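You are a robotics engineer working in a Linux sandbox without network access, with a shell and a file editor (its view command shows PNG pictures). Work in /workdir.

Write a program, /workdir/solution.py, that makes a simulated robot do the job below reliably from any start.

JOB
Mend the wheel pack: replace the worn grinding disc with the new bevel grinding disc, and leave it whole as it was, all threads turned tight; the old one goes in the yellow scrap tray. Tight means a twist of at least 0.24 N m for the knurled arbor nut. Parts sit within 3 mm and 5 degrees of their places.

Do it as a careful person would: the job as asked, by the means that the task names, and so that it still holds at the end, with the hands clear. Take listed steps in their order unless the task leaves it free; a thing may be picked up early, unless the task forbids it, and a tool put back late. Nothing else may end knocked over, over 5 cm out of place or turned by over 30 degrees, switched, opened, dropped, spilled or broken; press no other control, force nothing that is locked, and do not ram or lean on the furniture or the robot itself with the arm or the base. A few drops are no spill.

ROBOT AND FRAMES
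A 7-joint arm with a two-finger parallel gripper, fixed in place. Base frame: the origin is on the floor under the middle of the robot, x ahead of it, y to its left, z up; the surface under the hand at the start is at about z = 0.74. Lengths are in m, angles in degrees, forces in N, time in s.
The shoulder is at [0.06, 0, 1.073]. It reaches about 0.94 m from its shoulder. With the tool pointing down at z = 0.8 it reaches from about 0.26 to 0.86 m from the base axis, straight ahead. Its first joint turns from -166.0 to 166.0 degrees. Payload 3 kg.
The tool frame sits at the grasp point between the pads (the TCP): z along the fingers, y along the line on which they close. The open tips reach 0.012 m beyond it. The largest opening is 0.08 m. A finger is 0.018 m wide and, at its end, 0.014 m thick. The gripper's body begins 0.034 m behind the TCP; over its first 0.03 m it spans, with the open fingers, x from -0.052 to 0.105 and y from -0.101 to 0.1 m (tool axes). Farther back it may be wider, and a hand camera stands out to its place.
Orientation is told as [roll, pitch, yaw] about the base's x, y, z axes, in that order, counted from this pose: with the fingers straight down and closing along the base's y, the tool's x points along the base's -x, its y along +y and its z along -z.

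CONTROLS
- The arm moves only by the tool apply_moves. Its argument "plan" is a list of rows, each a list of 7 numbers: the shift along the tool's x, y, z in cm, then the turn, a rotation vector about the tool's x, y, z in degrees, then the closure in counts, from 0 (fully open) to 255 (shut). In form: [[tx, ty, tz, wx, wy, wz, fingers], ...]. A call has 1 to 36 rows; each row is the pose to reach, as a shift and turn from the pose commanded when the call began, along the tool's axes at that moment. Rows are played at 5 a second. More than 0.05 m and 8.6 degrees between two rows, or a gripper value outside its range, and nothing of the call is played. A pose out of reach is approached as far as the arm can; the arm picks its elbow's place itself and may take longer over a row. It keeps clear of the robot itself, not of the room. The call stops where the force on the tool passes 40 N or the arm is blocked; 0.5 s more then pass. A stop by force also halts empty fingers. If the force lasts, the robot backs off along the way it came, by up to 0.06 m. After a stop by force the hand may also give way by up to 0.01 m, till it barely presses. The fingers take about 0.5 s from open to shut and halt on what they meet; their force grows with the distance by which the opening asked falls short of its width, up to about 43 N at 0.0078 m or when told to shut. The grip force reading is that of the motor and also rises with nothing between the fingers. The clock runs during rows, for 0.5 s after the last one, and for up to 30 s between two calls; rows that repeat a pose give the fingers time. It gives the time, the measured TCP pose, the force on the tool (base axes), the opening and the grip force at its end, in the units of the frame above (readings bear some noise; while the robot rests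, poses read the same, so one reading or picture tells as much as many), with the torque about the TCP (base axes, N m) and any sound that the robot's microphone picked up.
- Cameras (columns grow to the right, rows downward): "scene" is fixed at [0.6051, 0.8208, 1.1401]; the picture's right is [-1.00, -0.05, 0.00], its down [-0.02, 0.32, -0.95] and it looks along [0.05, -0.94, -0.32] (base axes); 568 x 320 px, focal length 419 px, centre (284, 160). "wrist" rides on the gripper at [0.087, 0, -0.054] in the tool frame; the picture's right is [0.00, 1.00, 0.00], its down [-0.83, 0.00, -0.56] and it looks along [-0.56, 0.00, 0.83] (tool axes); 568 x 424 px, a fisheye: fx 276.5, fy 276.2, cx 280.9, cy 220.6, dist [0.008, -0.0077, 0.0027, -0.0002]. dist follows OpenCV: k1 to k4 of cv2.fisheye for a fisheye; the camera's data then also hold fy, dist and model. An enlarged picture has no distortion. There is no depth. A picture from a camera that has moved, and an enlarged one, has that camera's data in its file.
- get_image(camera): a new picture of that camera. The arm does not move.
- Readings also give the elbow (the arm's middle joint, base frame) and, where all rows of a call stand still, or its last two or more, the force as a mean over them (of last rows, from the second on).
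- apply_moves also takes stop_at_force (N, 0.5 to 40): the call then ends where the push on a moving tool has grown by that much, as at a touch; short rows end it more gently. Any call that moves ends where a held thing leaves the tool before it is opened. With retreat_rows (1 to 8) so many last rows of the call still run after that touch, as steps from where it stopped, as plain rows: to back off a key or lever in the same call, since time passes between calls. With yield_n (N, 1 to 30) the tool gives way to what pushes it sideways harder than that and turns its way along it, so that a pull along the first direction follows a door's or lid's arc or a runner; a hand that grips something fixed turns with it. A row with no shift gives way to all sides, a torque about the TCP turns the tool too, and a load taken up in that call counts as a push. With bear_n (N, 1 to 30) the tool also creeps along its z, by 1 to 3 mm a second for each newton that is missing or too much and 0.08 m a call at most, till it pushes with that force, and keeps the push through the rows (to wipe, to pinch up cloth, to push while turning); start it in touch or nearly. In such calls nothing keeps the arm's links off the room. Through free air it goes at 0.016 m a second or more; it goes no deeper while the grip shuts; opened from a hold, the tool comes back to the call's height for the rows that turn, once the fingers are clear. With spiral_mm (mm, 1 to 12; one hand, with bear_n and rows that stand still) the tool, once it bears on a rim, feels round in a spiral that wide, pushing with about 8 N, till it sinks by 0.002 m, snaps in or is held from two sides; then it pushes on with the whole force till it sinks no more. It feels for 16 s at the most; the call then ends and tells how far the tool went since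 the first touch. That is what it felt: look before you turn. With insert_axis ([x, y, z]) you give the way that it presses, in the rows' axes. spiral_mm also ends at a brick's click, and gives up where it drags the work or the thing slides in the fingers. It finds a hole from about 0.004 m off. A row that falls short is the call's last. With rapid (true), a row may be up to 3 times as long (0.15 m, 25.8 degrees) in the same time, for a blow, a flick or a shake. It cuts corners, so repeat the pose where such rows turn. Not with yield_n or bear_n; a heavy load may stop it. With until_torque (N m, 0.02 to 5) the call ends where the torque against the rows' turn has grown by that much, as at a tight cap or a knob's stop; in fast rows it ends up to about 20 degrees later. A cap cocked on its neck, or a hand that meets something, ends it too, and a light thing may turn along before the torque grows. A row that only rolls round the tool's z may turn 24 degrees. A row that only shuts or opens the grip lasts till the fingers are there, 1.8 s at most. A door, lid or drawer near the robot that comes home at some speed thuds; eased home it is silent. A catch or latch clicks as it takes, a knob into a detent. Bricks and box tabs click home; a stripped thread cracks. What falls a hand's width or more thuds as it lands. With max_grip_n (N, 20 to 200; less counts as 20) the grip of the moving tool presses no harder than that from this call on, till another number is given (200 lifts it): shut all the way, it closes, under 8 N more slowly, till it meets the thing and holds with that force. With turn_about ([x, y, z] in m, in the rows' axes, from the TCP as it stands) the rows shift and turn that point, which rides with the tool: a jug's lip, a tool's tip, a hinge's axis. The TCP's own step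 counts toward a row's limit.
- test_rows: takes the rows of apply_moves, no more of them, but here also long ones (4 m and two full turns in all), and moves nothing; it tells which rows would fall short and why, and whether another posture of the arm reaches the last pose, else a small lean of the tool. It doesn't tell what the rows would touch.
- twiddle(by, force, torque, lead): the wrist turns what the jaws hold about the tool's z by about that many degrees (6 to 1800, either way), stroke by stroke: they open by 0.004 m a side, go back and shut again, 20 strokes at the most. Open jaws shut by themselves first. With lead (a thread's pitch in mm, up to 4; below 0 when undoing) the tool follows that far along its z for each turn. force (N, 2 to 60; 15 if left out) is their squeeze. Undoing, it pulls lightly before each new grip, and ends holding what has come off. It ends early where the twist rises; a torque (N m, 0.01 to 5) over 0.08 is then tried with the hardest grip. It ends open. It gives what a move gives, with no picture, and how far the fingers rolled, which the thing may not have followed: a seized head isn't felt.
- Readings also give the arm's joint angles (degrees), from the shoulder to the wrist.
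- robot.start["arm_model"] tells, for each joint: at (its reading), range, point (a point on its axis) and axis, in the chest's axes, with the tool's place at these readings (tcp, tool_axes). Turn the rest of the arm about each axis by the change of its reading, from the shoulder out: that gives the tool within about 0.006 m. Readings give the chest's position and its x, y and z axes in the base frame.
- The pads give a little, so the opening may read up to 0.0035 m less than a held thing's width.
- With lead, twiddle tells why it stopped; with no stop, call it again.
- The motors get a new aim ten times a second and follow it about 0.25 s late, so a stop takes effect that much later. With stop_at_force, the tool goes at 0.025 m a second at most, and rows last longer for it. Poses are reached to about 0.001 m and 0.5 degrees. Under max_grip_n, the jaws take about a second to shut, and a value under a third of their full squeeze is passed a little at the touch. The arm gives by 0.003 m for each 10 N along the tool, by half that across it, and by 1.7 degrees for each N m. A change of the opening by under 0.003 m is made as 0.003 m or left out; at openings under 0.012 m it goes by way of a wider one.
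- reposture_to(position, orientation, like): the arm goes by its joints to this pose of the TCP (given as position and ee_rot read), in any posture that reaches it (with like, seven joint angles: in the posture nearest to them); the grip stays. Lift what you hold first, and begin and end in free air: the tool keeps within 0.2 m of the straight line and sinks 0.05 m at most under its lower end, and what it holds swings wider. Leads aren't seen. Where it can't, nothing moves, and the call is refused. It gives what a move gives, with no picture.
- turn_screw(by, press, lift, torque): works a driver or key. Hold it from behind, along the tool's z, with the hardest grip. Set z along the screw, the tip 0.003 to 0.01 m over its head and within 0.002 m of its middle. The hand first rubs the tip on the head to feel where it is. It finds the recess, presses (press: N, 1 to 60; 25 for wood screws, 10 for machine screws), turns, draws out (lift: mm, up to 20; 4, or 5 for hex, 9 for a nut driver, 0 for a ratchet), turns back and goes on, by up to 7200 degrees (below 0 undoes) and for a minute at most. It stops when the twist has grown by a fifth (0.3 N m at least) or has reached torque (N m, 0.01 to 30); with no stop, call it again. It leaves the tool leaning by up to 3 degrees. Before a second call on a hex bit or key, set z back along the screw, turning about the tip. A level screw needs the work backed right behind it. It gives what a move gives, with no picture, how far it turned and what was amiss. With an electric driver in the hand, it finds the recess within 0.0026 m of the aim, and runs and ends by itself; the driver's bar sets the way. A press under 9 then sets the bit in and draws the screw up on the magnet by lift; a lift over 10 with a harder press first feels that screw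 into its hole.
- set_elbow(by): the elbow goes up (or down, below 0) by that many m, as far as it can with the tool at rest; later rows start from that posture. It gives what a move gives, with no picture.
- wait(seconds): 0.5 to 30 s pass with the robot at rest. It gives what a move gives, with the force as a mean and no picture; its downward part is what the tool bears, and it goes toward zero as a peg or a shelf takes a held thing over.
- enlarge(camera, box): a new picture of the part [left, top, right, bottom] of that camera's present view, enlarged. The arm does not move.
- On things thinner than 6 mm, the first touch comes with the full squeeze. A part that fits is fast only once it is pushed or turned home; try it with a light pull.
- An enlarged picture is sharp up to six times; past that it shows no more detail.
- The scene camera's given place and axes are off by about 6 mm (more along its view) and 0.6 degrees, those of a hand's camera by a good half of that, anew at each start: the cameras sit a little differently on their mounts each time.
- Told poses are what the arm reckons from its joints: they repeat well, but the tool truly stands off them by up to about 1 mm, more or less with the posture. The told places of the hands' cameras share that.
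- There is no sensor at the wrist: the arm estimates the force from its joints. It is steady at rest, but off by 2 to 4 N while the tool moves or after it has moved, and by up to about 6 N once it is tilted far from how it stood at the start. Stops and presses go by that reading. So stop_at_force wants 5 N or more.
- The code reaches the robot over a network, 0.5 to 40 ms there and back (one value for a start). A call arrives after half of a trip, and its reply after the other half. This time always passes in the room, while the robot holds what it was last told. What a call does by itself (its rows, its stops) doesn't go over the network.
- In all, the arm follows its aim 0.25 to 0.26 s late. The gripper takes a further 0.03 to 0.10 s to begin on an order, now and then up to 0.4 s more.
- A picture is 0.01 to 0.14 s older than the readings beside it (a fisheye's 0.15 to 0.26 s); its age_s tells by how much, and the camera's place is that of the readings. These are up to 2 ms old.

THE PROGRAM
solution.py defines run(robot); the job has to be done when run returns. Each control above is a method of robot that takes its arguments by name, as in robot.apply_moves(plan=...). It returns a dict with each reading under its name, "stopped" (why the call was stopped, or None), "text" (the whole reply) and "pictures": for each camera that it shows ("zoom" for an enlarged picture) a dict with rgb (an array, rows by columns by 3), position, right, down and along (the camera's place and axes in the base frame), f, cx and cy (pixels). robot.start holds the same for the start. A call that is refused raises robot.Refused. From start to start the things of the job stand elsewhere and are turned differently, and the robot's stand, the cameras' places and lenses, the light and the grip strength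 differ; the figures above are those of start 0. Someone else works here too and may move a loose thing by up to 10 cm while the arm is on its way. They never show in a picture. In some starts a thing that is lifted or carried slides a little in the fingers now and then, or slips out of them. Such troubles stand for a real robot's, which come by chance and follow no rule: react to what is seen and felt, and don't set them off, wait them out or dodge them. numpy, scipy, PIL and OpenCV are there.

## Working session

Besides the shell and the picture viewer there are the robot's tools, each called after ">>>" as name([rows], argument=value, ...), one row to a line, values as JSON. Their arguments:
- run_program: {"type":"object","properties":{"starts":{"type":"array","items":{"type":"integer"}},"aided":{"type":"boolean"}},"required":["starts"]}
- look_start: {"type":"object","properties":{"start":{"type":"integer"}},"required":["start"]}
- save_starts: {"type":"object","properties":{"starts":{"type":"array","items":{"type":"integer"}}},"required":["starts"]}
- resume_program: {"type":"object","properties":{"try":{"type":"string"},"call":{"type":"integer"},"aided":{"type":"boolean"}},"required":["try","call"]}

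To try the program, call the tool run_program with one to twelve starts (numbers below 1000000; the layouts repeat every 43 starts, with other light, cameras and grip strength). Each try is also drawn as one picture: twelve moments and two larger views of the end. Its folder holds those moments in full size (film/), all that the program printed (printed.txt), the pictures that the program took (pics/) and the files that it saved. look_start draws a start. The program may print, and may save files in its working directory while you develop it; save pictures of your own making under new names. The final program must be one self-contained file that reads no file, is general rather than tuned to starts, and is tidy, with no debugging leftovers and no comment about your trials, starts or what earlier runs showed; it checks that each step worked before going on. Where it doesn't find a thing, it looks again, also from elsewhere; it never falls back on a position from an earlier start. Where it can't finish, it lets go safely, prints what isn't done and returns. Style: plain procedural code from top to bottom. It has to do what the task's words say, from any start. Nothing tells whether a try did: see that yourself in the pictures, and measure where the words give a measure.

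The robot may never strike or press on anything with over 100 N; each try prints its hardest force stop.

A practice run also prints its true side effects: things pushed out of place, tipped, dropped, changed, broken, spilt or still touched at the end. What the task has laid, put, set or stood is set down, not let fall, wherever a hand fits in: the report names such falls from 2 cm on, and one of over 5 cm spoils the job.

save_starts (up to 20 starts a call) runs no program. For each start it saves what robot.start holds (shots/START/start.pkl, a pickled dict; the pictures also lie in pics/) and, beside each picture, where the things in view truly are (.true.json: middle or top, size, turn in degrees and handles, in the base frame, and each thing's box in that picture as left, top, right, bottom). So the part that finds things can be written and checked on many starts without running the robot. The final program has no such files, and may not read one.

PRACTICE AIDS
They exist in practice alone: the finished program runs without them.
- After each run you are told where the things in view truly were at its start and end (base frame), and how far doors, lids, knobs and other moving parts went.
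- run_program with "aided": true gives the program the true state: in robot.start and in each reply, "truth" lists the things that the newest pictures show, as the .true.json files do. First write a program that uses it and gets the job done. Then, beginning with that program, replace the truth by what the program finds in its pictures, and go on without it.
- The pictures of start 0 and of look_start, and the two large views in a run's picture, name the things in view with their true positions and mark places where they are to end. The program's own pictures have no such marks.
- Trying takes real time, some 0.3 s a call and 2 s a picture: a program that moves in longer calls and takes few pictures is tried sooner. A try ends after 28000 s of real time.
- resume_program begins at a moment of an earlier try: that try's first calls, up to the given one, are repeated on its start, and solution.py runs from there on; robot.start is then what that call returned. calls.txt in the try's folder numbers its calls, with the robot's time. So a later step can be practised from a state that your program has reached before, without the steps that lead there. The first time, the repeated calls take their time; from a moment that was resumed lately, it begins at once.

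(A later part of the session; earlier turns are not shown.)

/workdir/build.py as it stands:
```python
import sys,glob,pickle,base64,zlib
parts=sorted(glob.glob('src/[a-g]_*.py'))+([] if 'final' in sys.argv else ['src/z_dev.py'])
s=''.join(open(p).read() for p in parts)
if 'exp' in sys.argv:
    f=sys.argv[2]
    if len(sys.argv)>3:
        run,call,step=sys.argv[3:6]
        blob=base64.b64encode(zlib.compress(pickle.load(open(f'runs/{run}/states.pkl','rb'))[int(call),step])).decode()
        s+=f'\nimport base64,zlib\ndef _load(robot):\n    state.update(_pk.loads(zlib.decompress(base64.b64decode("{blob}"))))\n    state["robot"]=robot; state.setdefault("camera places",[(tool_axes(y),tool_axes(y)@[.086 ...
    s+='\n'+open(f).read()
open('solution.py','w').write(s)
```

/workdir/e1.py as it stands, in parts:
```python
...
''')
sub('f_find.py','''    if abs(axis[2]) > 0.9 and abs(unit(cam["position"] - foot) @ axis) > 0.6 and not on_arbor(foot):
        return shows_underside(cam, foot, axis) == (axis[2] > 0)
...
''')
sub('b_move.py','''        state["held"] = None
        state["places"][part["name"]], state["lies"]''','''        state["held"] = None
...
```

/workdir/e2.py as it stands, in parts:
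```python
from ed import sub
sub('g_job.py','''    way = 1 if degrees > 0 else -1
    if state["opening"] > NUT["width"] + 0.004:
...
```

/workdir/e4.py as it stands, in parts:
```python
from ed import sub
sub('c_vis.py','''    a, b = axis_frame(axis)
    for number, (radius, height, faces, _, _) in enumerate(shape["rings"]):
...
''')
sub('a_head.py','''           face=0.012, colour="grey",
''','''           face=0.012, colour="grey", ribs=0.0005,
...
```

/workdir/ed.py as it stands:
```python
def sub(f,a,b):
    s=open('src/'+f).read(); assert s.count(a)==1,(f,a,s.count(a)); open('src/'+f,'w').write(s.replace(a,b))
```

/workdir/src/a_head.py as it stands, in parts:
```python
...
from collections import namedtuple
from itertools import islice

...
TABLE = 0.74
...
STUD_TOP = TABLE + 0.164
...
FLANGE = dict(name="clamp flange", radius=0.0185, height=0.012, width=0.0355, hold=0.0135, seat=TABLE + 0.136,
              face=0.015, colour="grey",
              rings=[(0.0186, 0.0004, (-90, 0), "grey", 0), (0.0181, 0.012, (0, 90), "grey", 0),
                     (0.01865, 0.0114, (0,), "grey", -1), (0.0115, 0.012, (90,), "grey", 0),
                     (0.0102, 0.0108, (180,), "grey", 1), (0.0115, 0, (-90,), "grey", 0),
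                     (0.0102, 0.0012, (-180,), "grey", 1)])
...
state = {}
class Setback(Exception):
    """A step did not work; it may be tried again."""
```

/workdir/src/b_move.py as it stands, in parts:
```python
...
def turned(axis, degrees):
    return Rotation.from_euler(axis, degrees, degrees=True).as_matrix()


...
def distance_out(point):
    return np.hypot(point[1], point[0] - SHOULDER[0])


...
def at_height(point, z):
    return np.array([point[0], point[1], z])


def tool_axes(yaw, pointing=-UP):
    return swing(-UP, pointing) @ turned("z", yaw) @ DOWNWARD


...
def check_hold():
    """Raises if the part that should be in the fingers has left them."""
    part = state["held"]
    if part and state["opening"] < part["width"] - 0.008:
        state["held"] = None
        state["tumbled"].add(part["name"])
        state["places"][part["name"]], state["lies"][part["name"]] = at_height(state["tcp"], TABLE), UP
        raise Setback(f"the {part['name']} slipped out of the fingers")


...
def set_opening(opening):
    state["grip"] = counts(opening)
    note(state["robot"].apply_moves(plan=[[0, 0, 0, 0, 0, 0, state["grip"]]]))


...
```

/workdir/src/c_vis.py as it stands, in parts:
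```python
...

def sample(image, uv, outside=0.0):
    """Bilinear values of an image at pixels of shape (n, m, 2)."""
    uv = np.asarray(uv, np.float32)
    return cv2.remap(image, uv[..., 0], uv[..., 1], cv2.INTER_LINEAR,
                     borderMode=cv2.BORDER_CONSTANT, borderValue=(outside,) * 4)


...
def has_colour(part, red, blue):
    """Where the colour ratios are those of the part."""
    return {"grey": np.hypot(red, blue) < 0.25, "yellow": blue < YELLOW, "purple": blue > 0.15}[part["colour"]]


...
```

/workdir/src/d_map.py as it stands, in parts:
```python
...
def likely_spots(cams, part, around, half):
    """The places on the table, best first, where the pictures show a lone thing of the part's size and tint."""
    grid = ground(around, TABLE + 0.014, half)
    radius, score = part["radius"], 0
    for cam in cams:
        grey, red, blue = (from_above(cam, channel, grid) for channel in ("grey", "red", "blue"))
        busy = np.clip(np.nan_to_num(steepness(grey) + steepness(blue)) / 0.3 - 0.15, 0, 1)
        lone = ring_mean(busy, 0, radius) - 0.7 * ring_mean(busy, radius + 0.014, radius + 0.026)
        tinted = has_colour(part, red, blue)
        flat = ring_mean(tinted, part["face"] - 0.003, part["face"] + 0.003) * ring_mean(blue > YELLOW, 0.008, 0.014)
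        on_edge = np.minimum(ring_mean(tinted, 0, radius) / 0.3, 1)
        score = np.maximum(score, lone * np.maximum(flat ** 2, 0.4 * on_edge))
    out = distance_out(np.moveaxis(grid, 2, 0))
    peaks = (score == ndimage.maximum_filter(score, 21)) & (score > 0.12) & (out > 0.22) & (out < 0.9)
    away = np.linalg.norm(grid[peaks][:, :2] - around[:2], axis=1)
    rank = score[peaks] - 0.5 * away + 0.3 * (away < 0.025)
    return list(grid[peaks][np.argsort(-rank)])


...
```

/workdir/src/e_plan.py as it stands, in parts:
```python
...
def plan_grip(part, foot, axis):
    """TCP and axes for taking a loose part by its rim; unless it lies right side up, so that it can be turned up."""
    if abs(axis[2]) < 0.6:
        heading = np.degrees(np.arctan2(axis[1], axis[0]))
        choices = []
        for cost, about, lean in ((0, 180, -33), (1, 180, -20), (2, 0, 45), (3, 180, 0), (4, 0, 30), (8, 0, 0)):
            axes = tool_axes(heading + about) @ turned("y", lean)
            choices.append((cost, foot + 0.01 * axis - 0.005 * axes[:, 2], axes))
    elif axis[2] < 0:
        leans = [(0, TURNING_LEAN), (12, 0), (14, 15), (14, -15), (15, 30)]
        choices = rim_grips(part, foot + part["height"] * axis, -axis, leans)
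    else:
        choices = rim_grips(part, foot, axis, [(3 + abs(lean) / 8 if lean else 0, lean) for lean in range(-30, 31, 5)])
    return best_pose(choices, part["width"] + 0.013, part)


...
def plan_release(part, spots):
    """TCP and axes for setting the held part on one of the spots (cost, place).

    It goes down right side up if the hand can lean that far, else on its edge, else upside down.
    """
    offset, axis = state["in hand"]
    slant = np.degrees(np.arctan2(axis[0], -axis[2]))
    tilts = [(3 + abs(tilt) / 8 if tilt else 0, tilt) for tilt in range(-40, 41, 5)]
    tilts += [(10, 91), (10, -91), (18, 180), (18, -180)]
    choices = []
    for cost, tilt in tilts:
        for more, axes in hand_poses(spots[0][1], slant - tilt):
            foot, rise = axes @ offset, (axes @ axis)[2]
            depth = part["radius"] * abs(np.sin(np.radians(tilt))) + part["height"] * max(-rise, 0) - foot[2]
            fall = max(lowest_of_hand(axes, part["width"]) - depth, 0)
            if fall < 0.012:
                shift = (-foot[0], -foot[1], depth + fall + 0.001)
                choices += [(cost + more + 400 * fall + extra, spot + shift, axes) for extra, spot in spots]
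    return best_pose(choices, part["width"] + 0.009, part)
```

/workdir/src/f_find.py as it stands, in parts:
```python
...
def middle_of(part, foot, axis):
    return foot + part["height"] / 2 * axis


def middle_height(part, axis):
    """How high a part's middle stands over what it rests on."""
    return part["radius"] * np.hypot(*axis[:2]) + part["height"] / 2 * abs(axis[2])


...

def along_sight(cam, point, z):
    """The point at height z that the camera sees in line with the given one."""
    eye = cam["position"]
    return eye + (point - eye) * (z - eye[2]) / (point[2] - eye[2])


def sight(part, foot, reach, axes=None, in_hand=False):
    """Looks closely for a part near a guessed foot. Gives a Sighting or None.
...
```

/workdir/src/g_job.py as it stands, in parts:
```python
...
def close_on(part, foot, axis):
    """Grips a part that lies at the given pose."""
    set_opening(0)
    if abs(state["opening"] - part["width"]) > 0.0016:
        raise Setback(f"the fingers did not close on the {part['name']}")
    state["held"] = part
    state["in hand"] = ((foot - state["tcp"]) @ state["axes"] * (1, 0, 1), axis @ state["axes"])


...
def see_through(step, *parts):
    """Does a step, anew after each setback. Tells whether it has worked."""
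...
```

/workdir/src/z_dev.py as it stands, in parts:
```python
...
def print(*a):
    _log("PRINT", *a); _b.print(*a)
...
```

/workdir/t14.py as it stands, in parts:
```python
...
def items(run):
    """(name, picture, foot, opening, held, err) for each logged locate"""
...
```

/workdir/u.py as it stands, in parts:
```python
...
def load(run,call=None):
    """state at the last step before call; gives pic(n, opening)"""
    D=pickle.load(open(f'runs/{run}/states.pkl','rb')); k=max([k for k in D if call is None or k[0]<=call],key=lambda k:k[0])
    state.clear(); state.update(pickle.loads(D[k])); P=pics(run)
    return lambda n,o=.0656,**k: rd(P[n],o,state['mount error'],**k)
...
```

View /workdir/v/a.png

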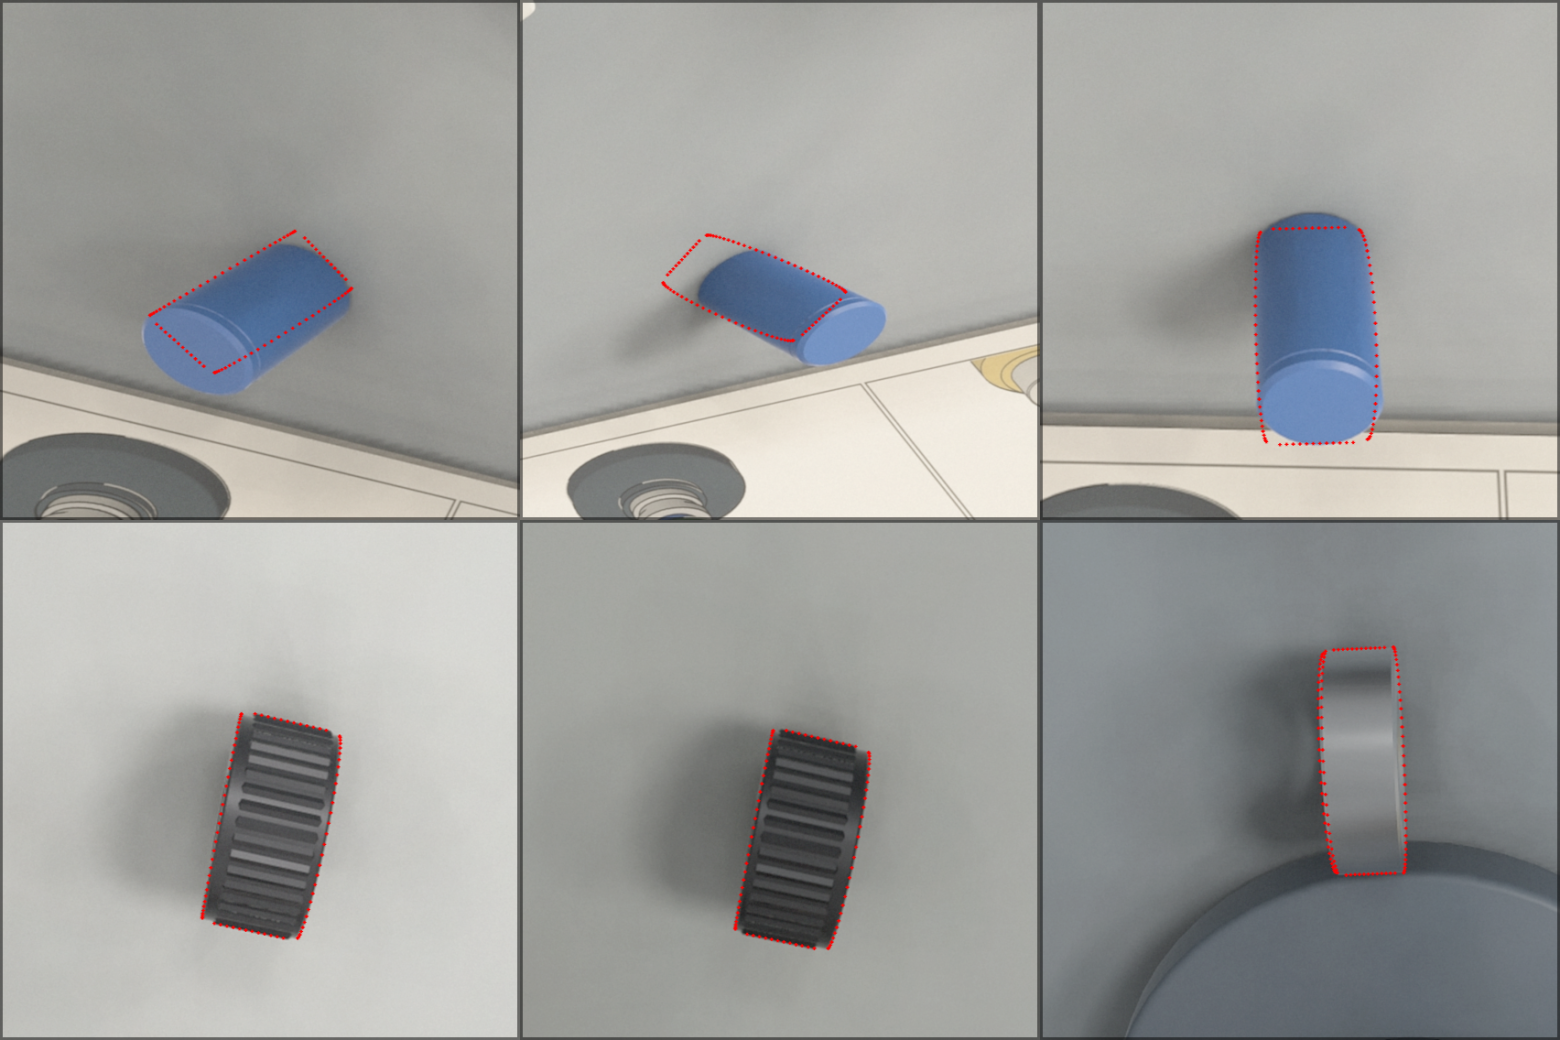

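```bash
cd /workdir && cat > e5.py <<'E'
from ed import sub
sub('d_map.py','''        tinted = has_colour(part, red, blue)
''','''        for z in np.arange(TABLE + 0.03, STUD_TOP, 0.005):
            behind_pack = along_sight(cam, at_height(state["arbor"], z), TABLE + 0.014)
            lone[np.linalg.norm(grid - behind_pack, axis=2) < 0.018] = 0
        tinted = has_colour(part, red, blue)
''')
sub('f_find.py','''def along_sight(cam, point, z):
    """The point at height z that the camera sees in line with the given one."""
    eye = cam["position"]
    return eye + (point - eye) * (z - eye[2]) / (point[2] - eye[2])


''','')
sub('c_vis.py','''def sample(image, uv, outside=0.0):''','''def along_sight(cam, point, z):
    """The point at height z that the camera sees in line with the given one."""
    eye = cam["position"]
    return eye + (point - eye) * (z - eye[2]) / (point[2] - eye[2])


def sample(image, uv, outside=0.0):''')
sub('e_plan.py','''    """TCP and axes for taking a loose part by its rim; unless it lies right side up, so that it can be turned up."""
''','''    """TCP and axes for taking a loose part by its rim; unless it lies right side up, so that it can be turned up.

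    A part that stands on its edge with no room for that is taken by its faces, to be stood elsewhere first.
    """
''')
sub('e_plan.py','''            choices.append((cost, foot + 0.01 * axis - 0.005 * axes[:, 2], axes))
''','''            choices.append((cost, foot + 0.01 * axis - 0.005 * axes[:, 2], axes))
        for about, lean in product((-90, 90), range(-30, 51, 10)):
            axes = tool_axes(heading + about) @ turned("y", lean)
            choices.append((10 + abs(lean) / 20, middle_of(part, foot, axis) - 0.008 * axes[:, 2], axes))
''')
sub('a_head.py','from itertools import islice','from itertools import islice, product')
sub('e_plan.py','''    slant = np.degrees(np.arctan2(axis[0], -axis[2]))
''','''    slant = 0 if abs(axis[1]) > 0.7 else np.degrees(np.arctan2(axis[0], -axis[2]))
''')
sub('e_plan.py','''            foot, rise = axes @ offset, (axes @ axis)[2]
            depth = part["radius"] * abs(np.sin(np.radians(tilt))) + part["height"] * max(-rise, 0) - foot[2]
''','''            foot, upward = axes @ offset, axes @ axis
            depth = middle_height(part, upward) - middle_of(part, foot, upward)[2]
''')
sub('g_job.py','''    """Grips a part that lies at the given pose."""
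    set_opening(0)
    if abs(state["opening"] - part["width"]) > 0.0016:
        raise Setback(f"the fingers did not close on the {part['name']}")
    state["held"] = part
''','''    """Grips a part that lies at the given pose."""
    set_opening(0)
    by_faces = abs(axis @ state["axes"][:, 1]) > 0.7
    if abs(state["opening"] - (part["height"] - 0.001 if by_faces else part["width"])) > 0.0016:
        raise Setback(f"the fingers did not close on the {part['name']}")
    state["held"], state["held width"] = part, state["opening"]
''')
sub('b_move.py','''state["opening"] < part["width"] - 0.008:''','''state["opening"] < state["held width"] - 0.008:''')
E
python e5.py && cat > x9.py <<'E'
def _run(robot):
    _load(robot)
    print("RESULT",see_through(lay_aside,FLANGE))
E
grep -n "_run\|def run" src/z_dev.py; cat src/z_dev.py | tail -30; python build.py exp x9.py 051_start129 133 lay_aside && python -c "import solution"; grep -n "mv1 g98" runs/051_start129/log.txt | head -3; sed -n 130,140p runs/051_start129/calls.txt | cut -c1-120
```

```text
58:_run = run
59:def run(robot):
61:    try: _run(p)
        y = f(*a, **k)
        if show and show(a, y) is not True: _log("  >", name, show(a, y), "%.1fs" % (_time.process_time() - t))
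        return y
    globals()[name] = g
_STATES = {}
_see = see_through
def see_through(step, *parts):
    import builtins
    globals()["range"] = lambda *a: builtins.range(*((7,) if a == (12,) else a))
    return _see(step, *parts)
def _pose(a, y):
    return _r(y[0]), "spin %.0f lean %.0f" % (yaw_of(y[1], azimuth(y[0]) + 45) - azimuth(y[0]), angle_between(y[1][:, 2], -UP))
_wrap("locate", lambda a, y: (a[1]["name"], _r(y[0]), "tilt %.1f share %.2f" % (angle_between(y[1], UP), y[2]), "tint", bool(has_tint(a[0], a[1], y[0], y[1]))))
_wrap("sight", lambda a, y: (_r((y[0] - state["tcp"]) @ state["axes"] * 1000, 1), _r(np.degrees(y[1] @ state["axes"])[:2], 1)) if y and len(a) > 4 and a[4] else (_r(y[1], 2) if y and y[1][2] < .99 else True if y else "none"))
_wrap("measure_hold", lambda a, y: (_r(state["in hand"][0] * 1000, 1), _r(np.degrees(state["in hand"][1][:2]), 1), y))
_wrap("over_pack", lambda a, y: (_r(y), _r(state["arbor"]), _r(camera_offset() * 1000, 1)))
_wrap("calibrate", lambda a, y: (_r(state["mount error"], 1), _r(state["arbor"])))
_wrap("match_sides", lambda a, y: (a[2][0][3], _r(y)))
_wrap("arbor_in", lambda a, y: _r(y))
_wrap("likely_spots", lambda a, y: _r(y, 3))
_wrap("map_leaflet", lambda a, y: {k: _r(v[0].mean(0), 3) for k, v in state["things"].items()})
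_wrap("plan_grip", _pose); _wrap("plan_release", _pose)
for _n in "survey lay_aside scrap mount screw_on tighten check_result take_off pick_up back_off".split(): _wrap(_n, None)
_run = run
def run(robot):
    p = _Proxy(robot)
    try: _run(p)
    except Exception: print(_tb.format_exc()[-260:])
    _b.print("sim time", p.t, "calls", p.n)
    open("log.txt", "w").write("\n".join(_LOG)); _pk.dump(_STATES, open("states.pkl", "wb"))
168:    132 t378 mv1 g98  [0.5349, 0.0114, 0.945] [0.0, 0.2, 1.3] F [-0.6, 1.6, -1.0] Tz 0.03 o 0.049 j [-20, -1, 21, 141, 1, 41, 0] e0.00  
169:    133 t379 mv1 g98  [0.5349, 0.0114, 0.945] [0.0, 0.2, 1.3] F [-0.6, 1.6, -1.0] Tz 0.04 o 0.049 j [-20, -1, 21, 141, 1, 41, 0] e0.00  
181:    139 t385 mv1 g98  [0.5349, 0.0114, 0.945] [0.0, 0.2, 1.3] F [-0.6, 1.6, -0.9] Tz 0.04 o 0.049 j [-20, -1, 21, 141, 1, 41, 0] e0.00  
130 372.2 s wait
131 372.3 s enlarge
132 378.4 s apply_moves
133 379.1 s apply_moves
134 379.8 s apply_moves
135 380.8 s wait
136 380.9 s get_image
137 382.0 s wait
138 382.1 s enlarge
139 384.9 s apply_moves
140 385.6 s apply_moves
```

>>> resume_program(try="051_start129", call=133)

```text
start 129: the program ran to its end; ended at 1083 s after 523 calls; force stops 0; side effects: none; picture: runs/052_start129/film.png
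truly, at the start (base frame, m): grinding arbor middle [0.619, 0.014, 0.822], turned -79.0 degrees; flat grinding disc middle [0.619, 0.014, 0.804], turned -79.0 degrees; red spacer middle [0.619, 0.014, 0.817], turned -79.0 degrees; conical grinding disc middle [0.619, 0.014, 0.834], turned -79.0 degrees; purple spacer middle [0.619, 0.014, 0.853], turned -79.0 degrees; bevel grinding disc middle [0.755, -0.248, 0.759], turned 98.0 degrees; clamp flange middle [0.619, 0.014, 0.882], turned -79.0 degrees; knurled arbor nut middle [0.619, 0.014, 0.896], turned -79.0 degrees; worn grinding disc middle [0.619, 0.014, 0.869], turned -79.0 degrees; yellow scrap tray top [0.613, 0.194, 0.744], turned -117.0 degrees; scrap tray middle [0.613, 0.194, 0.754], turned -117.0 degrees
truly, at the end (base frame, m): grinding arbor middle [0.619, 0.014, 0.822], turned -79.0 degrees; blue spacer middle [0.619, 0.014, 0.792], turned -79.0 degrees; flat grinding disc middle [0.619, 0.014, 0.804], turned -79.0 degrees; red spacer middle [0.619, 0.014, 0.817], turned -79.0 degrees; conical grinding disc middle [0.619, 0.014, 0.834], turned -79.0 degrees; purple spacer middle [0.619, 0.014, 0.853], turned -79.0 degrees; bevel grinding disc middle [0.755, -0.248, 0.759], turned 98.0 degrees; clamp flange middle [0.488, -0.04, 0.746], turned 125.0 degrees; knurled arbor nut middle [0.493, 0.097, 0.748], turned -115.0 degrees; worn grinding disc middle [0.619, 0.014, 0.869], turned -79.0 degrees; yellow scrap tray top [0.613, 0.194, 0.744], turned -117.0 degrees; peg board middle [0.737, -0.248, 0.752], turned -115.0 degrees; scrap tray middle [0.613, 0.194, 0.754], turned -117.0 degrees; blue sealing cap middle [0.847, -0.025, 0.758], turned -100.0 degrees
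Setback: the clamp flange does not lie right side up.
Setback: the clamp flange does not lie right side up.
Setback: the clamp flange does not lie right side up.
Setback: the clamp flange does not lie right side up.
RESULT True
sim time 1083.0 calls 656
```

```bash
cd /workdir && cut -c1-190 runs/052_start129/log.txt | head -120
```

```text
    136 get_image wrist 
STEP lay_aside ['clamp flange'] call 136
STEP pick_up ['clamp flange'] call 136
    137 t382 mv1 g100  [0.5352, 0.0114, 0.945] [0.0, 0.2, 1.3] F [-0.6, 1.6, -1.0] Tz 0.04 o 0.049 j [-20, -1, 21, 141, 1, 41, 0] e0.00  
    139 get_image wrist 
  > likely_spots [[0.544, -0.006, 0.754], [0.472, 0.002, 0.754], [0.604, 0.012, 0.754], [0.804, 0.042, 0.754]] 0.5s
    141 enlarge wrist [211, 110, 303, 202]
  > locate ('clamp flange', [0.5356, 0.0101, 0.7581], 'tilt 91.6 share 0.85', 'tint', True) 0.2s
  > sight [0.08, -1.0, -0.03] 0.3s
  > match_sides (0.161, [[0.7347, -0.2444], 66.5, 0.3601]) 0.6s
    142 test_rows every row is in reach
  > plan_grip ([0.5361, 0.0041, 0.766], 'spin 4 lean 0') 0.2s
    143 t386 mv1 g100  [0.5357, 0.0039, 0.9452] [-0.4, -0.1, 4.6] F [-1.3, 0.5, -1.2] Tz 0.02 o 0.049 j [-20, -1, 21, 141, 0, 40, -4] e0.00  
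    144 t388 mv4 g100  [0.5366, 0.0046, 0.8259] [0.2, -0.1, 4.5] F [-1.3, 0.8, 0.4] Tz -0.12 o 0.049 j [-21, 17, 19, 142, -13, 23, 6] e-0.03  
    146 enlarge wrist [203, 155, 341, 293]
  > locate ('clamp flange', [0.5361, 0.0107, 0.7572], 'tilt 93.0 share 0.73', 'tint', True) 0.2s
  > sight [0.11, -0.99, -0.05] 0.2s
    147 t390 mv2 g100  [0.5364, 0.0054, 0.7898] [0.2, -0.1, 4.5] F [-0.8, 0.9, -1.3] Tz -0.1 o 0.049 j [-18, 22, 15, 140, -18, 19, 9] e-0.04  
    148 t391 mv1 g100  [0.5365, 0.0053, 0.7899] [-0.1, 0.3, 4.5] F [-1.0, 0.4, -1.2] Tz -0.16 o 0.049 j [-17, 22, 15, 140, -18, 19, 9] e-0.04  
    149 t393 mv7 g100 7 [0.537, 0.0049, 0.7644] [0.2, -0.1, 4.6] F [0.0, 1.4, -0.3] Tz 0.04 o 0.049 j [-16, 27, 13, 139, -20, 16, 11] e-0.04  
    150 t394 mv1 g255  [0.537, 0.0049, 0.7646] [0.2, -0.1, 4.6] F [-0.2, 1.3, -0.3] Tz 0.04 o 0.0119 j [-16, 27, 13, 139, -20, 16, 10] e-0.04  
    151 t395 mv4 g255  [0.5366, 0.0051, 0.8145] [-0.4, 0.0, 4.5] F [-0.6, 1.2, -2.0] Tz -0.18 o 0.0119 j [-19, 18, 17, 141, -16, 22, 8] e-0.03  
    152 t396 mv5 g255  [0.537, 0.005, 0.9455] [-0.4, 0.0, 4.6] F [0.6, 1.7, -0.6] Tz -0.07 o 0.0119 j [-22, -1, 22, 140, 0, 40, -4] e0.00  
    153 t397 mv2 g255  [0.4796, 0.0095, 0.9449] [0.3, -0.3, 1.3] F [-0.3, 0.0, -2.3] Tz -0.07 o 0.0119 j [-20, -11, 22, 151, 7, 39, -5] e0.02  
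    155 get_image wrist 
  > measure_hold ([0.2, 0.0, 7.6], [0.1, -57.3], False) 0.0s
    156 test_rows every row is in reach
  > plan_release ([0.4793, -0.0356, 0.7674], 'spin 74 lean 0') 0.6s
    157 t402 mv10 g255  [0.4792, -0.0363, 0.9459] [0.1, 0.0, 69.0] F [-1.0, 1.0, -0.9] Tz -0.13 o 0.0119 j [-15, -10, 10, 151, 3, 39, -76] e0.01  
    158 t404 mv5 g255  [0.4792, -0.0363, 0.8071] [-0.2, 0.2, 69.4] F [0.1, 1.2, -1.2] Tz 0.15 o 0.0119 j [-17, 13, 10, 152, -10, 16, -67] e-0.02  
    159 t404 mv1 g255  [0.4791, -0.0361, 0.7918] [0.3, -0.1, 69.4] F [0.2, 0.9, 0.3] Tz 0.2 o 0.0119 j [-17, 16, 10, 151, -11, 14, -67] e-0.02  
    160 t406 mv1 g255  [0.4789, -0.0359, 0.7926] [-0.2, 0.2, 68.9] F [-1.5, 0.6, -1.1] Tz 0.15 o 0.0119 j [-16, 16, 9, 151, -11, 13, -65] e-0.02  
    161 t410 mv15 g255 6 [0.4789, -0.0353, 0.7647] [0.1, 0.0, 69.3] F [-1.0, 0.3, 0.9] Tz 0.05 o 0.0119 j [-14, 21, 6, 150, -14, 10, -64] e-0.02 stopped in row 15: the force on the tool chan
    162 t410 mv1 g113  [0.4789, -0.0353, 0.7646] [0.1, 0.0, 69.3] F [-0.9, 0.3, 0.6] Tz 0.04 o 0.0447 j [-14, 21, 6, 150, -14, 10, -64] e-0.02  
    163 t412 mv4 g113  [0.4781, -0.0351, 0.8252] [0.1, 0.0, 69.3] F [-0.4, 0.8, 0.3] Tz 0.02 o 0.0447 j [-19, 10, 13, 152, -7, 18, -69] e-0.01  
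STEP pick_up ['clamp flange'] call 163
    164 t413 mv1 g100  [0.4786, -0.0354, 0.8252] [0.1, 0.0, 69.3] F [0.1, 0.4, -0.2] Tz 0.03 o 0.0487 j [-19, 10, 13, 152, -7, 19, -69] e-0.01  
    165 t414 mv4 g100  [0.4781, -0.0352, 0.9461] [0.1, -0.1, 69.3] F [-1.0, 0.4, -1.0] Tz -0.2 o 0.0487 j [-19, -10, 15, 151, 4, 39, -77] e0.02  
    166 t416 mv10 g100  [0.479, -0.0357, 0.9451] [0.0, -0.1, -5.1] F [-0.9, 2.0, 0.7] Tz -0.14 o 0.0487 j [-26, -11, 21, 151, 6, 39, -4] e0.02  
    168 get_image wrist 
  > likely_spots [[0.477, -0.039, 0.754], [0.489, 0.091, 0.754], [0.607, 0.017, 0.754], [0.565, -0.031, 0.754]] 0.5s
    170 enlarge wrist [224, 97, 318, 191]
  > locate ('clamp flange', [0.4734, -0.0342, 0.757], 'tilt 90.4 share 0.86', 'tint', True) 0.3s
  > sight [0.94, -0.35, -0.01] 0.4s
  > match_sides (0.161, [[0.7336, -0.2464], 66.0, 0.4384]) 0.6s
    171 test_rows every row is in reach
  > plan_grip ([0.479, -0.0363, 0.7649], 'spin 74 lean 0') 0.1s
    172 t422 mv10 g100  [0.4792, -0.0359, 0.9446] [0.1, 0.0, 69.5] F [-1.1, 1.6, -0.5] Tz 0.01 o 0.0487 j [-17, -10, 12, 151, 3, 39, -77] e0.01  
    173 t424 mv4 g100  [0.4791, -0.0363, 0.8252] [0.1, 0.1, 69.3] F [0.3, 0.8, -0.2] Tz -0.26 o 0.0487 j [-20, 10, 14, 152, -8, 19, -69] e-0.02  
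    175 enlarge wrist [203, 155, 341, 293]
  > locate ('clamp flange', [0.4731, -0.0343, 0.7586], 'tilt 90.1 share 0.76', 'tint', True) 0.2s
  > sight [0.94, -0.35, -0.0] 0.2s
    176 t426 mv2 g100  [0.4789, -0.0365, 0.7914] [0.1, 0.0, 69.3] F [0.5, 0.3, 0.1] Tz -0.14 o 0.0487 j [-18, 16, 10, 151, -12, 14, -65] e-0.02  
    177 t428 mv7 g100 7 [0.4794, -0.0368, 0.7664] [-0.3, 0.3, 69.8] F [-0.9, 0.9, -0.5] Tz -0.18 o 0.0487 j [-15, 21, 6, 150, -16, 10, -63] e-0.02  
    178 t429 mv1 g255  [0.4794, -0.0368, 0.7664] [-0.3, 0.3, 69.8] F [-0.9, 0.8, -0.5] Tz -0.19 o 0.0119 j [-15, 21, 6, 150, -16, 10, -63] e-0.02  
    179 t430 mv4 g255  [0.4785, -0.0369, 0.8165] [-0.1, -0.1, 69.4] F [-1.5, 1.5, -0.5] Tz -0.08 o 0.0119 j [-20, 12, 14, 152, -9, 17, -68] e-0.02  
    180 t432 mv5 g255  [0.4785, -0.0376, 0.945] [0.0, -0.1, 69.4] F [-0.5, 2.0, -1.3] Tz -0.16 o 0.0119 j [-21, -10, 16, 151, 5, 39, -78] e0.02  
    181 t434 mv10 g255  [0.4799, 0.0099, 0.9451] [0.0, -0.1, 1.6] F [-1.7, -0.8, -1.6] Tz -0.15 o 0.0119 j [-24, -11, 26, 151, 8, 39, -6] e0.03  
    183 get_image wrist 
  > measure_hold ([-0.2, 0.0, 7.7], [0.3, -57.3], False) 0.0s
    184 test_rows every row is in reach
  > plan_release ([0.4792, -0.036, 0.7674], 'spin 74 lean 0') 0.6s
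    185 t439 mv10 g255  [0.479, -0.0357, 0.945] [0.1, -0.1, 68.5] F [-1.0, 2.5, -1.6] Tz 0.03 o 0.0119 j [-22, -10, 18, 151, 5, 39, -77] e0.02  
    186 t441 mv5 g255  [0.4791, -0.0356, 0.8069] [-0.2, -0.1, 69.5] F [-0.6, 1.1, -1.6] Tz -0.17 o 0.0119 j [-20, 13, 13, 152, -11, 15, -66] e-0.02  
    187 t441 mv1 g255  [0.4789, -0.0365, 0.7924] [-0.1, 0.0, 69.5] F [0.0, 1.4, -1.3] Tz -0.08 o 0.0119 j [-19, 16, 11, 151, -13, 13, -65] e-0.02  
    188 t445 mv15 g255 6 [0.4788, -0.036, 0.7666] [0.0, 0.0, 69.0] F [-1.0, 1.5, 0.7] Tz 0.0 o 0.0119 j [-16, 21, 8, 150, -16, 10, -62] e-0.03 stopped in row 15: the force on the tool change
    189 t446 mv1 g113  [0.4787, -0.0361, 0.7666] [0.0, 0.0, 69.0] F [-0.9, 1.1, 0.3] Tz -0.01 o 0.0447 j [-16, 21, 8, 150, -16, 10, -62] e-0.03  
    190 t447 mv4 g113  [0.4794, -0.0359, 0.8267] [0.3, 0.0, 69.3] F [-2.1, 0.9, -1.1] Tz -0.13 o 0.0447 j [-22, 10, 16, 152, -8, 19, -68] e-0.02  
STEP pick_up ['clamp flange'] call 190
    191 t448 mv1 g100  [0.4794, -0.036, 0.8268] [0.3, 0.0, 69.3] F [-1.9, 0.9, -1.0] Tz -0.1 o 0.0487 j [-22, 10, 16, 152, -8, 19, -69] e-0.02  
    192 t449 mv4 g100  [0.4793, -0.0359, 0.9453] [0.3, 0.0, 69.3] F [-0.2, 1.3, -1.2] Tz -0.09 o 0.0487 j [-22, -10, 17, 151, 5, 40, -78] e0.02  
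    193 t452 mv10 g100  [0.4793, -0.0359, 0.945] [-0.2, -0.1, -5.0] F [-0.8, 0.2, -0.8] Tz -0.07 o 0.0487 j [-28, -11, 24, 151, 7, 39, -5] e0.02  
    195 get_image wrist 
  > likely_spots [[0.477, -0.048, 0.754], [0.489, 0.09, 0.754], [0.607, 0.016, 0.754], [0.549, 0.016, 0.754]] 0.4s
    197 enlarge wrist [215, 98, 309, 192]
  > locate ('clamp flange', [0.4731, -0.0333, 0.7571], 'tilt 90.4 share 0.87', 'tint', True) 0.3s
  > sight [0.93, -0.36, -0.01] 0.3s
  > match_sides (0.161, [[0.7323, -0.2459], 65.5, 0.4481]) 0.5s
    198 test_rows every row is in reach
  > plan_grip ([0.4787, -0.0355, 0.7651], 'spin 74 lean 0') 0.1s
    199 t458 mv10 g100  [0.4787, -0.0359, 0.9449] [-0.1, -0.1, 69.0] F [1.0, 1.3, 0.0] Tz -0.08 o 0.0487 j [-19, -10, 14, 151, 4, 39, -77] e0.01  
    200 t459 mv4 g100  [0.4785, -0.0349, 0.8244] [0.1, 0.1, 69.3] F [-2.7, -0.5, -0.4] Tz 0.06 o 0.0487 j [-22, 10, 16, 152, -9, 18, -68] e-0.02  
    202 enlarge wrist [202, 155, 342, 295]
  > locate ('clamp flange', [0.4732, -0.0337, 0.7585], 'tilt 90.0 share 0.78', 'tint', True) 0.1s
  > sight [0.93, -0.36, -0.0] 0.2s
    203 t461 mv2 g100  [0.4781, -0.0354, 0.7914] [0.1, 0.0, 69.3] F [0.3, 2.2, 0.3] Tz 0.11 o 0.0487 j [-20, 16, 12, 151, -14, 14, -64] e-0.03  
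    204 t462 mv1 g100  [0.4786, -0.0364, 0.7911] [0.1, 0.0, 69.3] F [-0.1, 2.3, 0.3] Tz 0.13 o 0.0487 j [-20, 16, 12, 151, -14, 14, -64] e-0.03  
    205 t464 mv7 g100 7 [0.4794, -0.0358, 0.7667] [0.1, 0.0, 69.2] F [0.6, 1.7, 0.1] Tz -0.1 o 0.0487 j [-17, 21, 8, 149, -18, 10, -61] e-0.03  
    206 t465 mv1 g255  [0.4794, -0.0357, 0.7675] [0.1, 0.0, 68.9] F [0.9, 2.0, 2.0] Tz -0.11 o 0.0119 j [-17, 21, 8, 149, -17, 10, -61] e-0.03  
    207 t466 mv4 g255  [0.4782, -0.0358, 0.816] [0.0, 0.0, 69.4] F [-0.7, 2.3, -0.4] Tz -0.11 o 0.0119 j [-22, 12, 15, 152, -11, 17, -67] e-0.02  
    208 t468 mv5 g255  [0.4778, -0.0353, 0.945] [0.0, -0.1, 69.4] F [1.0, 1.4, -1.0] Tz -0.33 o 0.0119 j [-23, -11, 19, 151, 6, 39, -78] e0.02  
    209 t470 mv10 g255  [0.479, 0.011, 0.9446] [-0.3, 0.0, 1.6] F [-1.1, -0.1, -1.8] Tz -0.05 o 0.0119 j [-26, -11, 29, 151, 8, 39, -6] e0.03  
    211 get_image wrist 
  > measure_hold ([0.4, 0.0, 8.9], [-0.3, -57.3], False) 0.0s
    212 test_rows every row is in reach
  > plan_release ([0.4794, -0.0355, 0.7685], 'spin 74 lean 0') 0.6s
    213 t475 mv10 g255  [0.4795, -0.0356, 0.9448] [0.0, 0.0, 69.1] F [-0.2, 1.4, -0.5] Tz -0.2 o 0.0119 j [-20, -10, 16, 151, 4, 39, -77] e0.02  
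    214 t477 mv5 g255  [0.4795, -0.0347, 0.8088] [-0.2, -0.4, 69.5] F [-1.9, 1.8, -0.8] Tz 0.06 o 0.0119 j [-23, 13, 15, 152, -12, 16, -66] e-0.03  
    215 t478 mv1 g255  [0.4791, -0.0357, 0.793] [0.1, 0.1, 69.0] F [-1.8, 1.3, -0.8] Tz 0.1 o 0.0119 j [-21, 16, 13, 151, -15, 14, -63] e-0.03  
    216 t481 mv15 g255 6 [0.4797, -0.0355, 0.7674] [0.1, 0.0, 69.0] F [-0.8, -0.8, -0.1] Tz -0.09 o 0.0119 j [-18, 21, 9, 149, -18, 10, -60] e-0.03 stopped in row 15: the force on the tool c
    217 t482 mv1 g113  [0.4798, -0.0355, 0.7674] [0.1, 0.0, 69.4] F [-0.8, -0.9, -0.7] Tz -0.06 o 0.0447 j [-18, 21, 9, 149, -18, 10, -61] e-0.03  
    218 t483 mv3 g113  [0.4792, -0.035, 0.8271] [0.1, 0.0, 69.4] F [0.2, -0.3, -0.7] Tz -0.02 o 0.0447 j [-24, 10, 18, 152, -9, 19, -68] e-0.02  
STEP pick_up ['clamp flange'] call 218
    219 t484 mv1 g100  [0.4793, -0.0349, 0.8273] [0.1, 0.0, 69.4] F [0.3, -0.1, -0.5] Tz 0.01 o 0.0487 j [-24, 10, 18, 152, -9, 19, -68] e-0.02  
    220 t486 mv4 g100  [0.4786, -0.0348, 0.9451] [0.0, 0.0, 69.4] F [-0.9, 0.1, -0.6] Tz -0.08 o 0.0487 j [-24, -11, 20, 151, 6, 39, -78] e0.02  
    221 t488 mv10 g100  [0.4797, -0.036, 0.9449] [0.0, 0.0, -5.3] F [-0.7, 0.0, -0.7] Tz -0.03 o 0.0487 j [-30, -11, 26, 151, 8, 39, -5] e0.03  
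    223 get_image wrist 
  > likely_spots [[0.478, -0.038, 0.754], [0.49, 0.09, 0.754], [0.608, 0.012, 0.754], [0.566, -0.034, 0.754]] 0.5s
    225 enlarge wrist [226, 98, 320, 192]
  > locate ('clamp flange', [0.4737, -0.0336, 0.757], 'tilt 90.4 share 0.87', 'tint', True) 0.4s
  > sight [0.94, -0.35, -0.01] 0.4s
  > match_sides (0.161, [[0.7329, -0.2462], 65.5, 0.4415]) 0.7s
    226 test_rows every row is in reach
  > plan_grip ([0.4793, -0.0357, 0.765], 'spin 74 lean 0') 0.1s
    227 t494 mv10 g100  [0.4799, -0.0353, 0.945] [0.1, 0.0, 69.4] F [-1.5, 1.6, -0.8] Tz 0.07 o 0.0487 j [-21, -10, 17, 151, 5, 39, -78] e0.02  
    228 t496 mv5 g100  [0.4798, -0.0354, 0.8247] [0.1, 0.1, 69.2] F [0.7, 0.2, 0.1] Tz -0.07 o 0.0487 j [-25, 10, 18, 152, -10, 19, -67] e-0.02  
    230 enlarge wrist [203, 155, 341, 293]
  > locate ('clamp flange', [0.4736, -0.0338, 0.7586], 'tilt 90.1 share 0.76', 'tint', True) 0.2s
  > sight [0.94, -0.35, -0.0] 0.2s
    231 t498 mv2 g100  [0.4792, -0.0361, 0.7913] [-0.2, 0.3, 69.6] F [-0.2, 0.9, -1.4] Tz -0.08 o 0.0487 j [-21, 17, 13, 151, -17, 14, -62] e-0.03  
```

```bash
cd /workdir && cat > e6.py <<'E'
from ed import sub
sub('e_plan.py','choices.append((10 + abs(lean) / 20,','choices.append((20 + abs(lean) / 20,')
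sub('d_map.py','''    out = distance_out(np.moveaxis(grid, 2, 0))
    good =''','''    for name, place in state["places"].items():
        if name != state["held"]["name"]:
            cost += 100 * np.maximum(0.08 - np.linalg.norm(grid - place, axis=2), 0)
    out = distance_out(np.moveaxis(grid, 2, 0))
    good =''')
E
python e6.py && python build.py exp x9.py 051_start129 133 lay_aside && python -c "import solution" && cat > t39.py <<'E'
exec(open('u.py').read())
pic=load('051_start129',140)
c=pic(136,.049); state['wide']=c
print(np.round(likely_spots([c],FLANGE,np.array([.535,0,.74]),.5),3))
E
python t39.py
```

```text
[[ 0.543 -0.004  0.754]
 [ 0.473  0.002  0.754]
 [ 0.603  0.016  0.754]
 [ 0.803  0.044  0.754]
 [ 0.717 -0.02   0.754]
 [ 0.747  0.04   0.754]
 [ 0.797 -0.016  0.754]
 [ 0.697 -0.118  0.754]
 [ 0.665 -0.174  0.754]
 [ 0.629 -0.248  0.754]
 [ 0.615 -0.286  0.754]
 [ 0.543  0.146  0.754]
 [ 0.581  0.128  0.754]
 [ 0.951  0.114  0.754]
 [ 0.627  0.11   0.754]
 [ 0.661 -0.022  0.754]
 [ 0.661  0.052  0.754]
 [ 0.555  0.206  0.754]
 [ 0.889 -0.028  0.754]
 [ 0.665  0.162  0.754]
 [ 0.881  0.086  0.754]
 [ 0.749 -0.362  0.754]
 [ 0.695  0.24   0.754]
 [ 0.945  0.004  0.754]
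 [ 0.657 -0.324  0.754]
 [ 0.601  0.286  0.754]
 [ 0.943 -0.05   0.754]
 [ 0.865  0.03   0.754]
 [ 0.785 -0.268  0.754]
 [ 0.741 -0.224  0.754]
 [ 0.749  0.498  0.754]
 [ 0.749  0.5    0.754]
 [ 0.753 -0.498  0.754]
 [ 0.753 -0.5    0.754]]
```

```bash
cd /workdir && cat > e7.py <<'E'
from ed import sub
sub('d_map.py','''        for z in np.arange(TABLE + 0.03, STUD_TOP, 0.005):
            behind_pack = along_sight(cam, at_height(state["arbor"], z), TABLE + 0.014)
            lone[np.linalg.norm(grid - behind_pack, axis=2) < 0.018] = 0
''','')
E
python e7.py && python build.py exp x9.py 051_start129 133 lay_aside && python -c "import solution"; grep -n -B12 -A6 "did not close" runs/051_start132/log.txt | cut -c1-200
```

```text
183-  > likely_spots [[0.317, 0.42, 0.754], [0.361, 0.348, 0.754], [0.443, 0.452, 0.754], [0.403, 0.672, 0.754]] 0.1s
184-    151 enlarge wrist [224, 99, 312, 187]
185-  > locate ('clamp flange', [0.3133, 0.4297, 0.7394], 'tilt 0.2 share 0.91', 'tint', True) 0.1s
186-  > match_sides (0.161, [[0.6923, 0.4027], 63.0, 0.3078]) 0.4s
187-    152 test_rows every row is in reach
188-  > plan_grip ([0.3133, 0.4297, 0.7528], 'spin 0 lean 0') 0.1s
189-    153 t346 mv5 g100  [0.3136, 0.4298, 0.8124] [0.1, -0.1, 59.5] F [-0.4, -0.5, -2.2] Tz -0.05 o 0.0485 j [39, 21, 18, 137, -16, 24, 11] e-0.04  
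190-    155 enlarge wrist [206, 160, 344, 298]
191-  > locate ('clamp flange', [0.3134, 0.4297, 0.7403], 'tilt 0.3 share 0.97', 'tint', True) 0.1s
192-    156 t348 mv2 g100  [0.3136, 0.43, 0.7782] [0.1, -0.1, 59.5] F [-0.5, -0.9, 1.1] Tz -0.05 o 0.0485 j [42, 27, 15, 135, -20, 20, 14] e-0.04  
193-    157 t350 mv7 g100 7 [0.3135, 0.4302, 0.7536] [-0.1, 0.3, 59.5] F [1.7, 0.6, 1.1] Tz -0.02 o 0.0485 j [44, 30, 12, 134, -22, 18, 16] e-0.05  
194-    158 t351 mv1 g255  [0.3135, 0.4301, 0.7535] [-0.1, 0.3, 59.5] F [1.7, 0.5, 1.1] Tz -0.02 o 0.0 j [44, 30, 12, 134, -22, 18, 16] e-0.05  
195:PRINT Setback: the fingers did not close on the clamp flange.
196-STEP back_off [] call 158
197-    159 t353 mv1 g226  [0.3135, 0.4301, 0.7535] [-0.1, 0.3, 59.5] F [1.6, 0.5, 1.1] Tz -0.02 o 0.0099 j [44, 30, 12, 134, -22, 18, 16] e-0.05  
198-    160 t357 mv20 g226  [0.3126, 0.4291, 0.9448] [-0.1, 0.3, 59.6] F [-0.3, -0.5, -2.0] Tz 0.04 o 0.0099 j [35, 2, 25, 136, -2, 42, 1] e-0.01  
199-STEP mount ['clamp flange'] call 160
200-STEP pick_up ['clamp flange'] call 160
201-    161 t358 mv1 g100  [0.3128, 0.4296, 0.9448] [-0.1, 0.3, 59.5] F [0.6, 0.0, -2.0] Tz 0.03 o 0.049 j [35, 3, 25, 136, -2, 42, 1] e-0.01  
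```

```bash
cd /workdir && python tt.py 051 | cut -c1-260; cat tt.py
```

```text
start119  |-173.7: -12 5 -7 -1 -5 -11 -11  |151.7: -6 3 6 13 13 8 18 6 5 2 16 25 13 12 18 1 12 17 45 18 21 33 39 36  |105.6: 7 4 3 3 9 10 1 1 3 4 6  |151.6: 2 25 29 26 17 2 -1 49 54  |135.6: 0  ['0.51'] ['0.0514', 'j', '[45,']
start124  |-171.1: 6 13 18 6 12 13 27  |154.3: 26 20 15 7 6 15 33 15 20 15 8 31 50 50 42 29 24 21 43 39 42 67 46 40 50 68 43 45 31 24 24 35 20 31 13 -1 -19 -1 38 60  |76.0: 15  ['0.45'] ['0.0517', 'j', '[41,']
start125  |-179.2: 5 -2 -4 8 4 14 14 14  |146.0: 17 15 20 15 2 2 7 14 20 19 23 11 12 21 27 33 14 24 32 33 16 17 11 2 21 27 39 29 49 50 50 47 53 39 28 39 51 49 43 30 17 18 27 23 18 11 12 9 -3 -5 34 49 38 61  |39.8: -2  ['0.47'] ['0.0516', 'j', '[41,']
start126  |-175.4: -11 -4 -5 -15 -14 -8 -5 0  |149.4: 2 5 -5 -12 -4 0 0 -1 3 13 14 14 27 8 24 25 11 6 20 35 24 15 18 27 48 29  |99.5: 8 -5 -4 -4 -23 -5 -4 -5 -7 -15  |149.4: -9 18 39 35 41 37  |140.5: 4  ['0.33'] ['0.0519', 'j', '[43,']
start127  |-177.9: 5 6 21 18 11 6 3  |147.0: 10 9 15 11 22 12 21 13 20 19 24 20 29 25 31 33 28 46 55 53  |109.2: 27 23 24 20 4 15 14 13 23  |146.8: 17 11 11 49 35 56 44 38 52 51 48 79 66  |122.7: 14  ['0.52'] ['0.0517', 'j', '[44,']
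start128  |-173.1: 1 -3 3 3 5 10 7  |151.7: 9 7 14 14 17 12 7 0 7 15 19 24 22 22 24 24 16 30 43 40 49 70  |109.5: 12  ['0.58'] ['0.0516', 'j', '[47,']
start130  |-173.5: 8 8 3 8 10 7 15  |151.3: 18 22 10 14 14 27 33 22 25 8 15 35 21 15 24 31 48 35 49 52  |113.7: -2  ['0.44'] ['0.0515', 'j', '[47,']
start131  |-170.1: 3 9 -8 13 2 32 1  |155.0: -10 2 5 9 13 -4 18 9 -1 15 2 15 19 8 -1 36 19 10 10 3 -10 18 34 19 24 26 19 34 50 32 47 31 32 38 27 27 65 21 25 42  |77.2: 16 11 11 11 -8 6 -5 5 -7 12  |154.2: -3 -11 15 31 43 49 38 39 23 53 51  |134.5: -4  ['0.46']
start132  |-175.8: 7 1 -1 -1 -1 -2 2  |149.3: 6 10 20 13 13 17 22 11 12 16 24 30 18 22 28 30 30 29 34 35 54 58  |107.6: 3  ['0.55'] ['0.0517', 'j', '[36,']
start133  |-169.4: 9 10 7 4 -3 -5 9 7  |155.8: 5 12 4 5 -7 2 23 8 16 7 2 21 9 7 10 19 18 22 20 20 31 18 19 16 37 27 26 39 36 49 57  |96.0: 1  ['0.53'] ['0.0508', 'j', '[51,']
start134  |-161.5: -23 -10 0 -13 -15 -19 -18  |163.2: -19 -15 -16 -15 -7 -9 -11 -8 7 -4 -11 -1 0 -5 7 4 7 8 4 15 15 23 31 34  |117.4: -8  ['0.42'] ['0.0518', 'j', '[56,']
import re,sys,glob
for run in sorted(glob.glob(f'runs/{sys.argv[1]}*')):
    L=open(run+'/log.txt').read()
    if 'STEP tighten' not in L: continue
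    tw=[l for l in L.split('\n') if 'twiddle' in l][-1]
    T=L[L.index('STEP tighten'):].split('STEP check')[0]
    r=re.findall(r'mv1 g(\d+) +\[.*?\] \[.*?, .*?, (.*?)\] F .*? Tz (\S+) o (\S+)',T)
    s='';p=None
    for g,y,t,o in r:
        if (g=='255')!=p: s+=' |'+y+': '; p=g=='255'
        s+='%d '%round(100*float(t))
    print(run[9:],s,re.findall(r'tight: (\S+)',T),tw.split()[-12:][0:3])
```

>>> resume_program(try="051_start129", call=133)

```text
start 129: the program ran to its end; ended at 612 s after 145 calls; force stops 0; side effects: none; picture: runs/053_start129/film.png
truly, at the start (base frame, m): grinding arbor middle [0.619, 0.014, 0.822], turned -79.0 degrees; flat grinding disc middle [0.619, 0.014, 0.804], turned -79.0 degrees; red spacer middle [0.619, 0.014, 0.817], turned -79.0 degrees; conical grinding disc middle [0.619, 0.014, 0.834], turned -79.0 degrees; purple spacer middle [0.619, 0.014, 0.853], turned -79.0 degrees; bevel grinding disc middle [0.755, -0.248, 0.759], turned 98.0 degrees; clamp flange middle [0.619, 0.014, 0.882], turned -79.0 degrees; knurled arbor nut middle [0.619, 0.014, 0.896], turned -79.0 degrees; worn grinding disc middle [0.619, 0.014, 0.869], turned -79.0 degrees; yellow scrap tray top [0.613, 0.194, 0.744], turned -117.0 degrees; scrap tray middle [0.613, 0.194, 0.754], turned -117.0 degrees
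truly, at the end (base frame, m): grinding arbor middle [0.619, 0.014, 0.822], turned -79.0 degrees; blue spacer middle [0.619, 0.014, 0.792], turned -79.0 degrees; flat grinding disc middle [0.619, 0.014, 0.804], turned -79.0 degrees; red spacer middle [0.619, 0.014, 0.817], turned -79.0 degrees; conical grinding disc middle [0.619, 0.014, 0.834], turned -79.0 degrees; purple spacer middle [0.619, 0.014, 0.853], turned -79.0 degrees; bevel grinding disc middle [0.755, -0.248, 0.759], turned 98.0 degrees; clamp flange middle [0.53, 0.004, 0.759], turned 5.0 degrees; knurled arbor nut middle [0.493, 0.097, 0.748], turned -115.0 degrees; worn grinding disc middle [0.619, 0.014, 0.869], turned -79.0 degrees; yellow scrap tray top [0.613, 0.194, 0.744], turned -117.0 degrees; scrap tray middle [0.613, 0.194, 0.754], turned -117.0 degrees; blue sealing cap middle [0.847, -0.025, 0.758], turned -100.0 degrees; peg board middle [0.737, -0.248, 0.752], turned -115.0 degrees
Setback: the clamp flange slipped out of the fingers.
Setback: the clamp flange is no longer where it was.
Setback: the clamp flange is no longer where it was.
Setback: the clamp flange is no longer where it was.
Setback: the clamp flange is no longer where it was.
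Setback: the clamp flange is no longer where it was.
Setback: the clamp flange is no longer where it was.
RESULT False
sim time 612.5 calls 278
```

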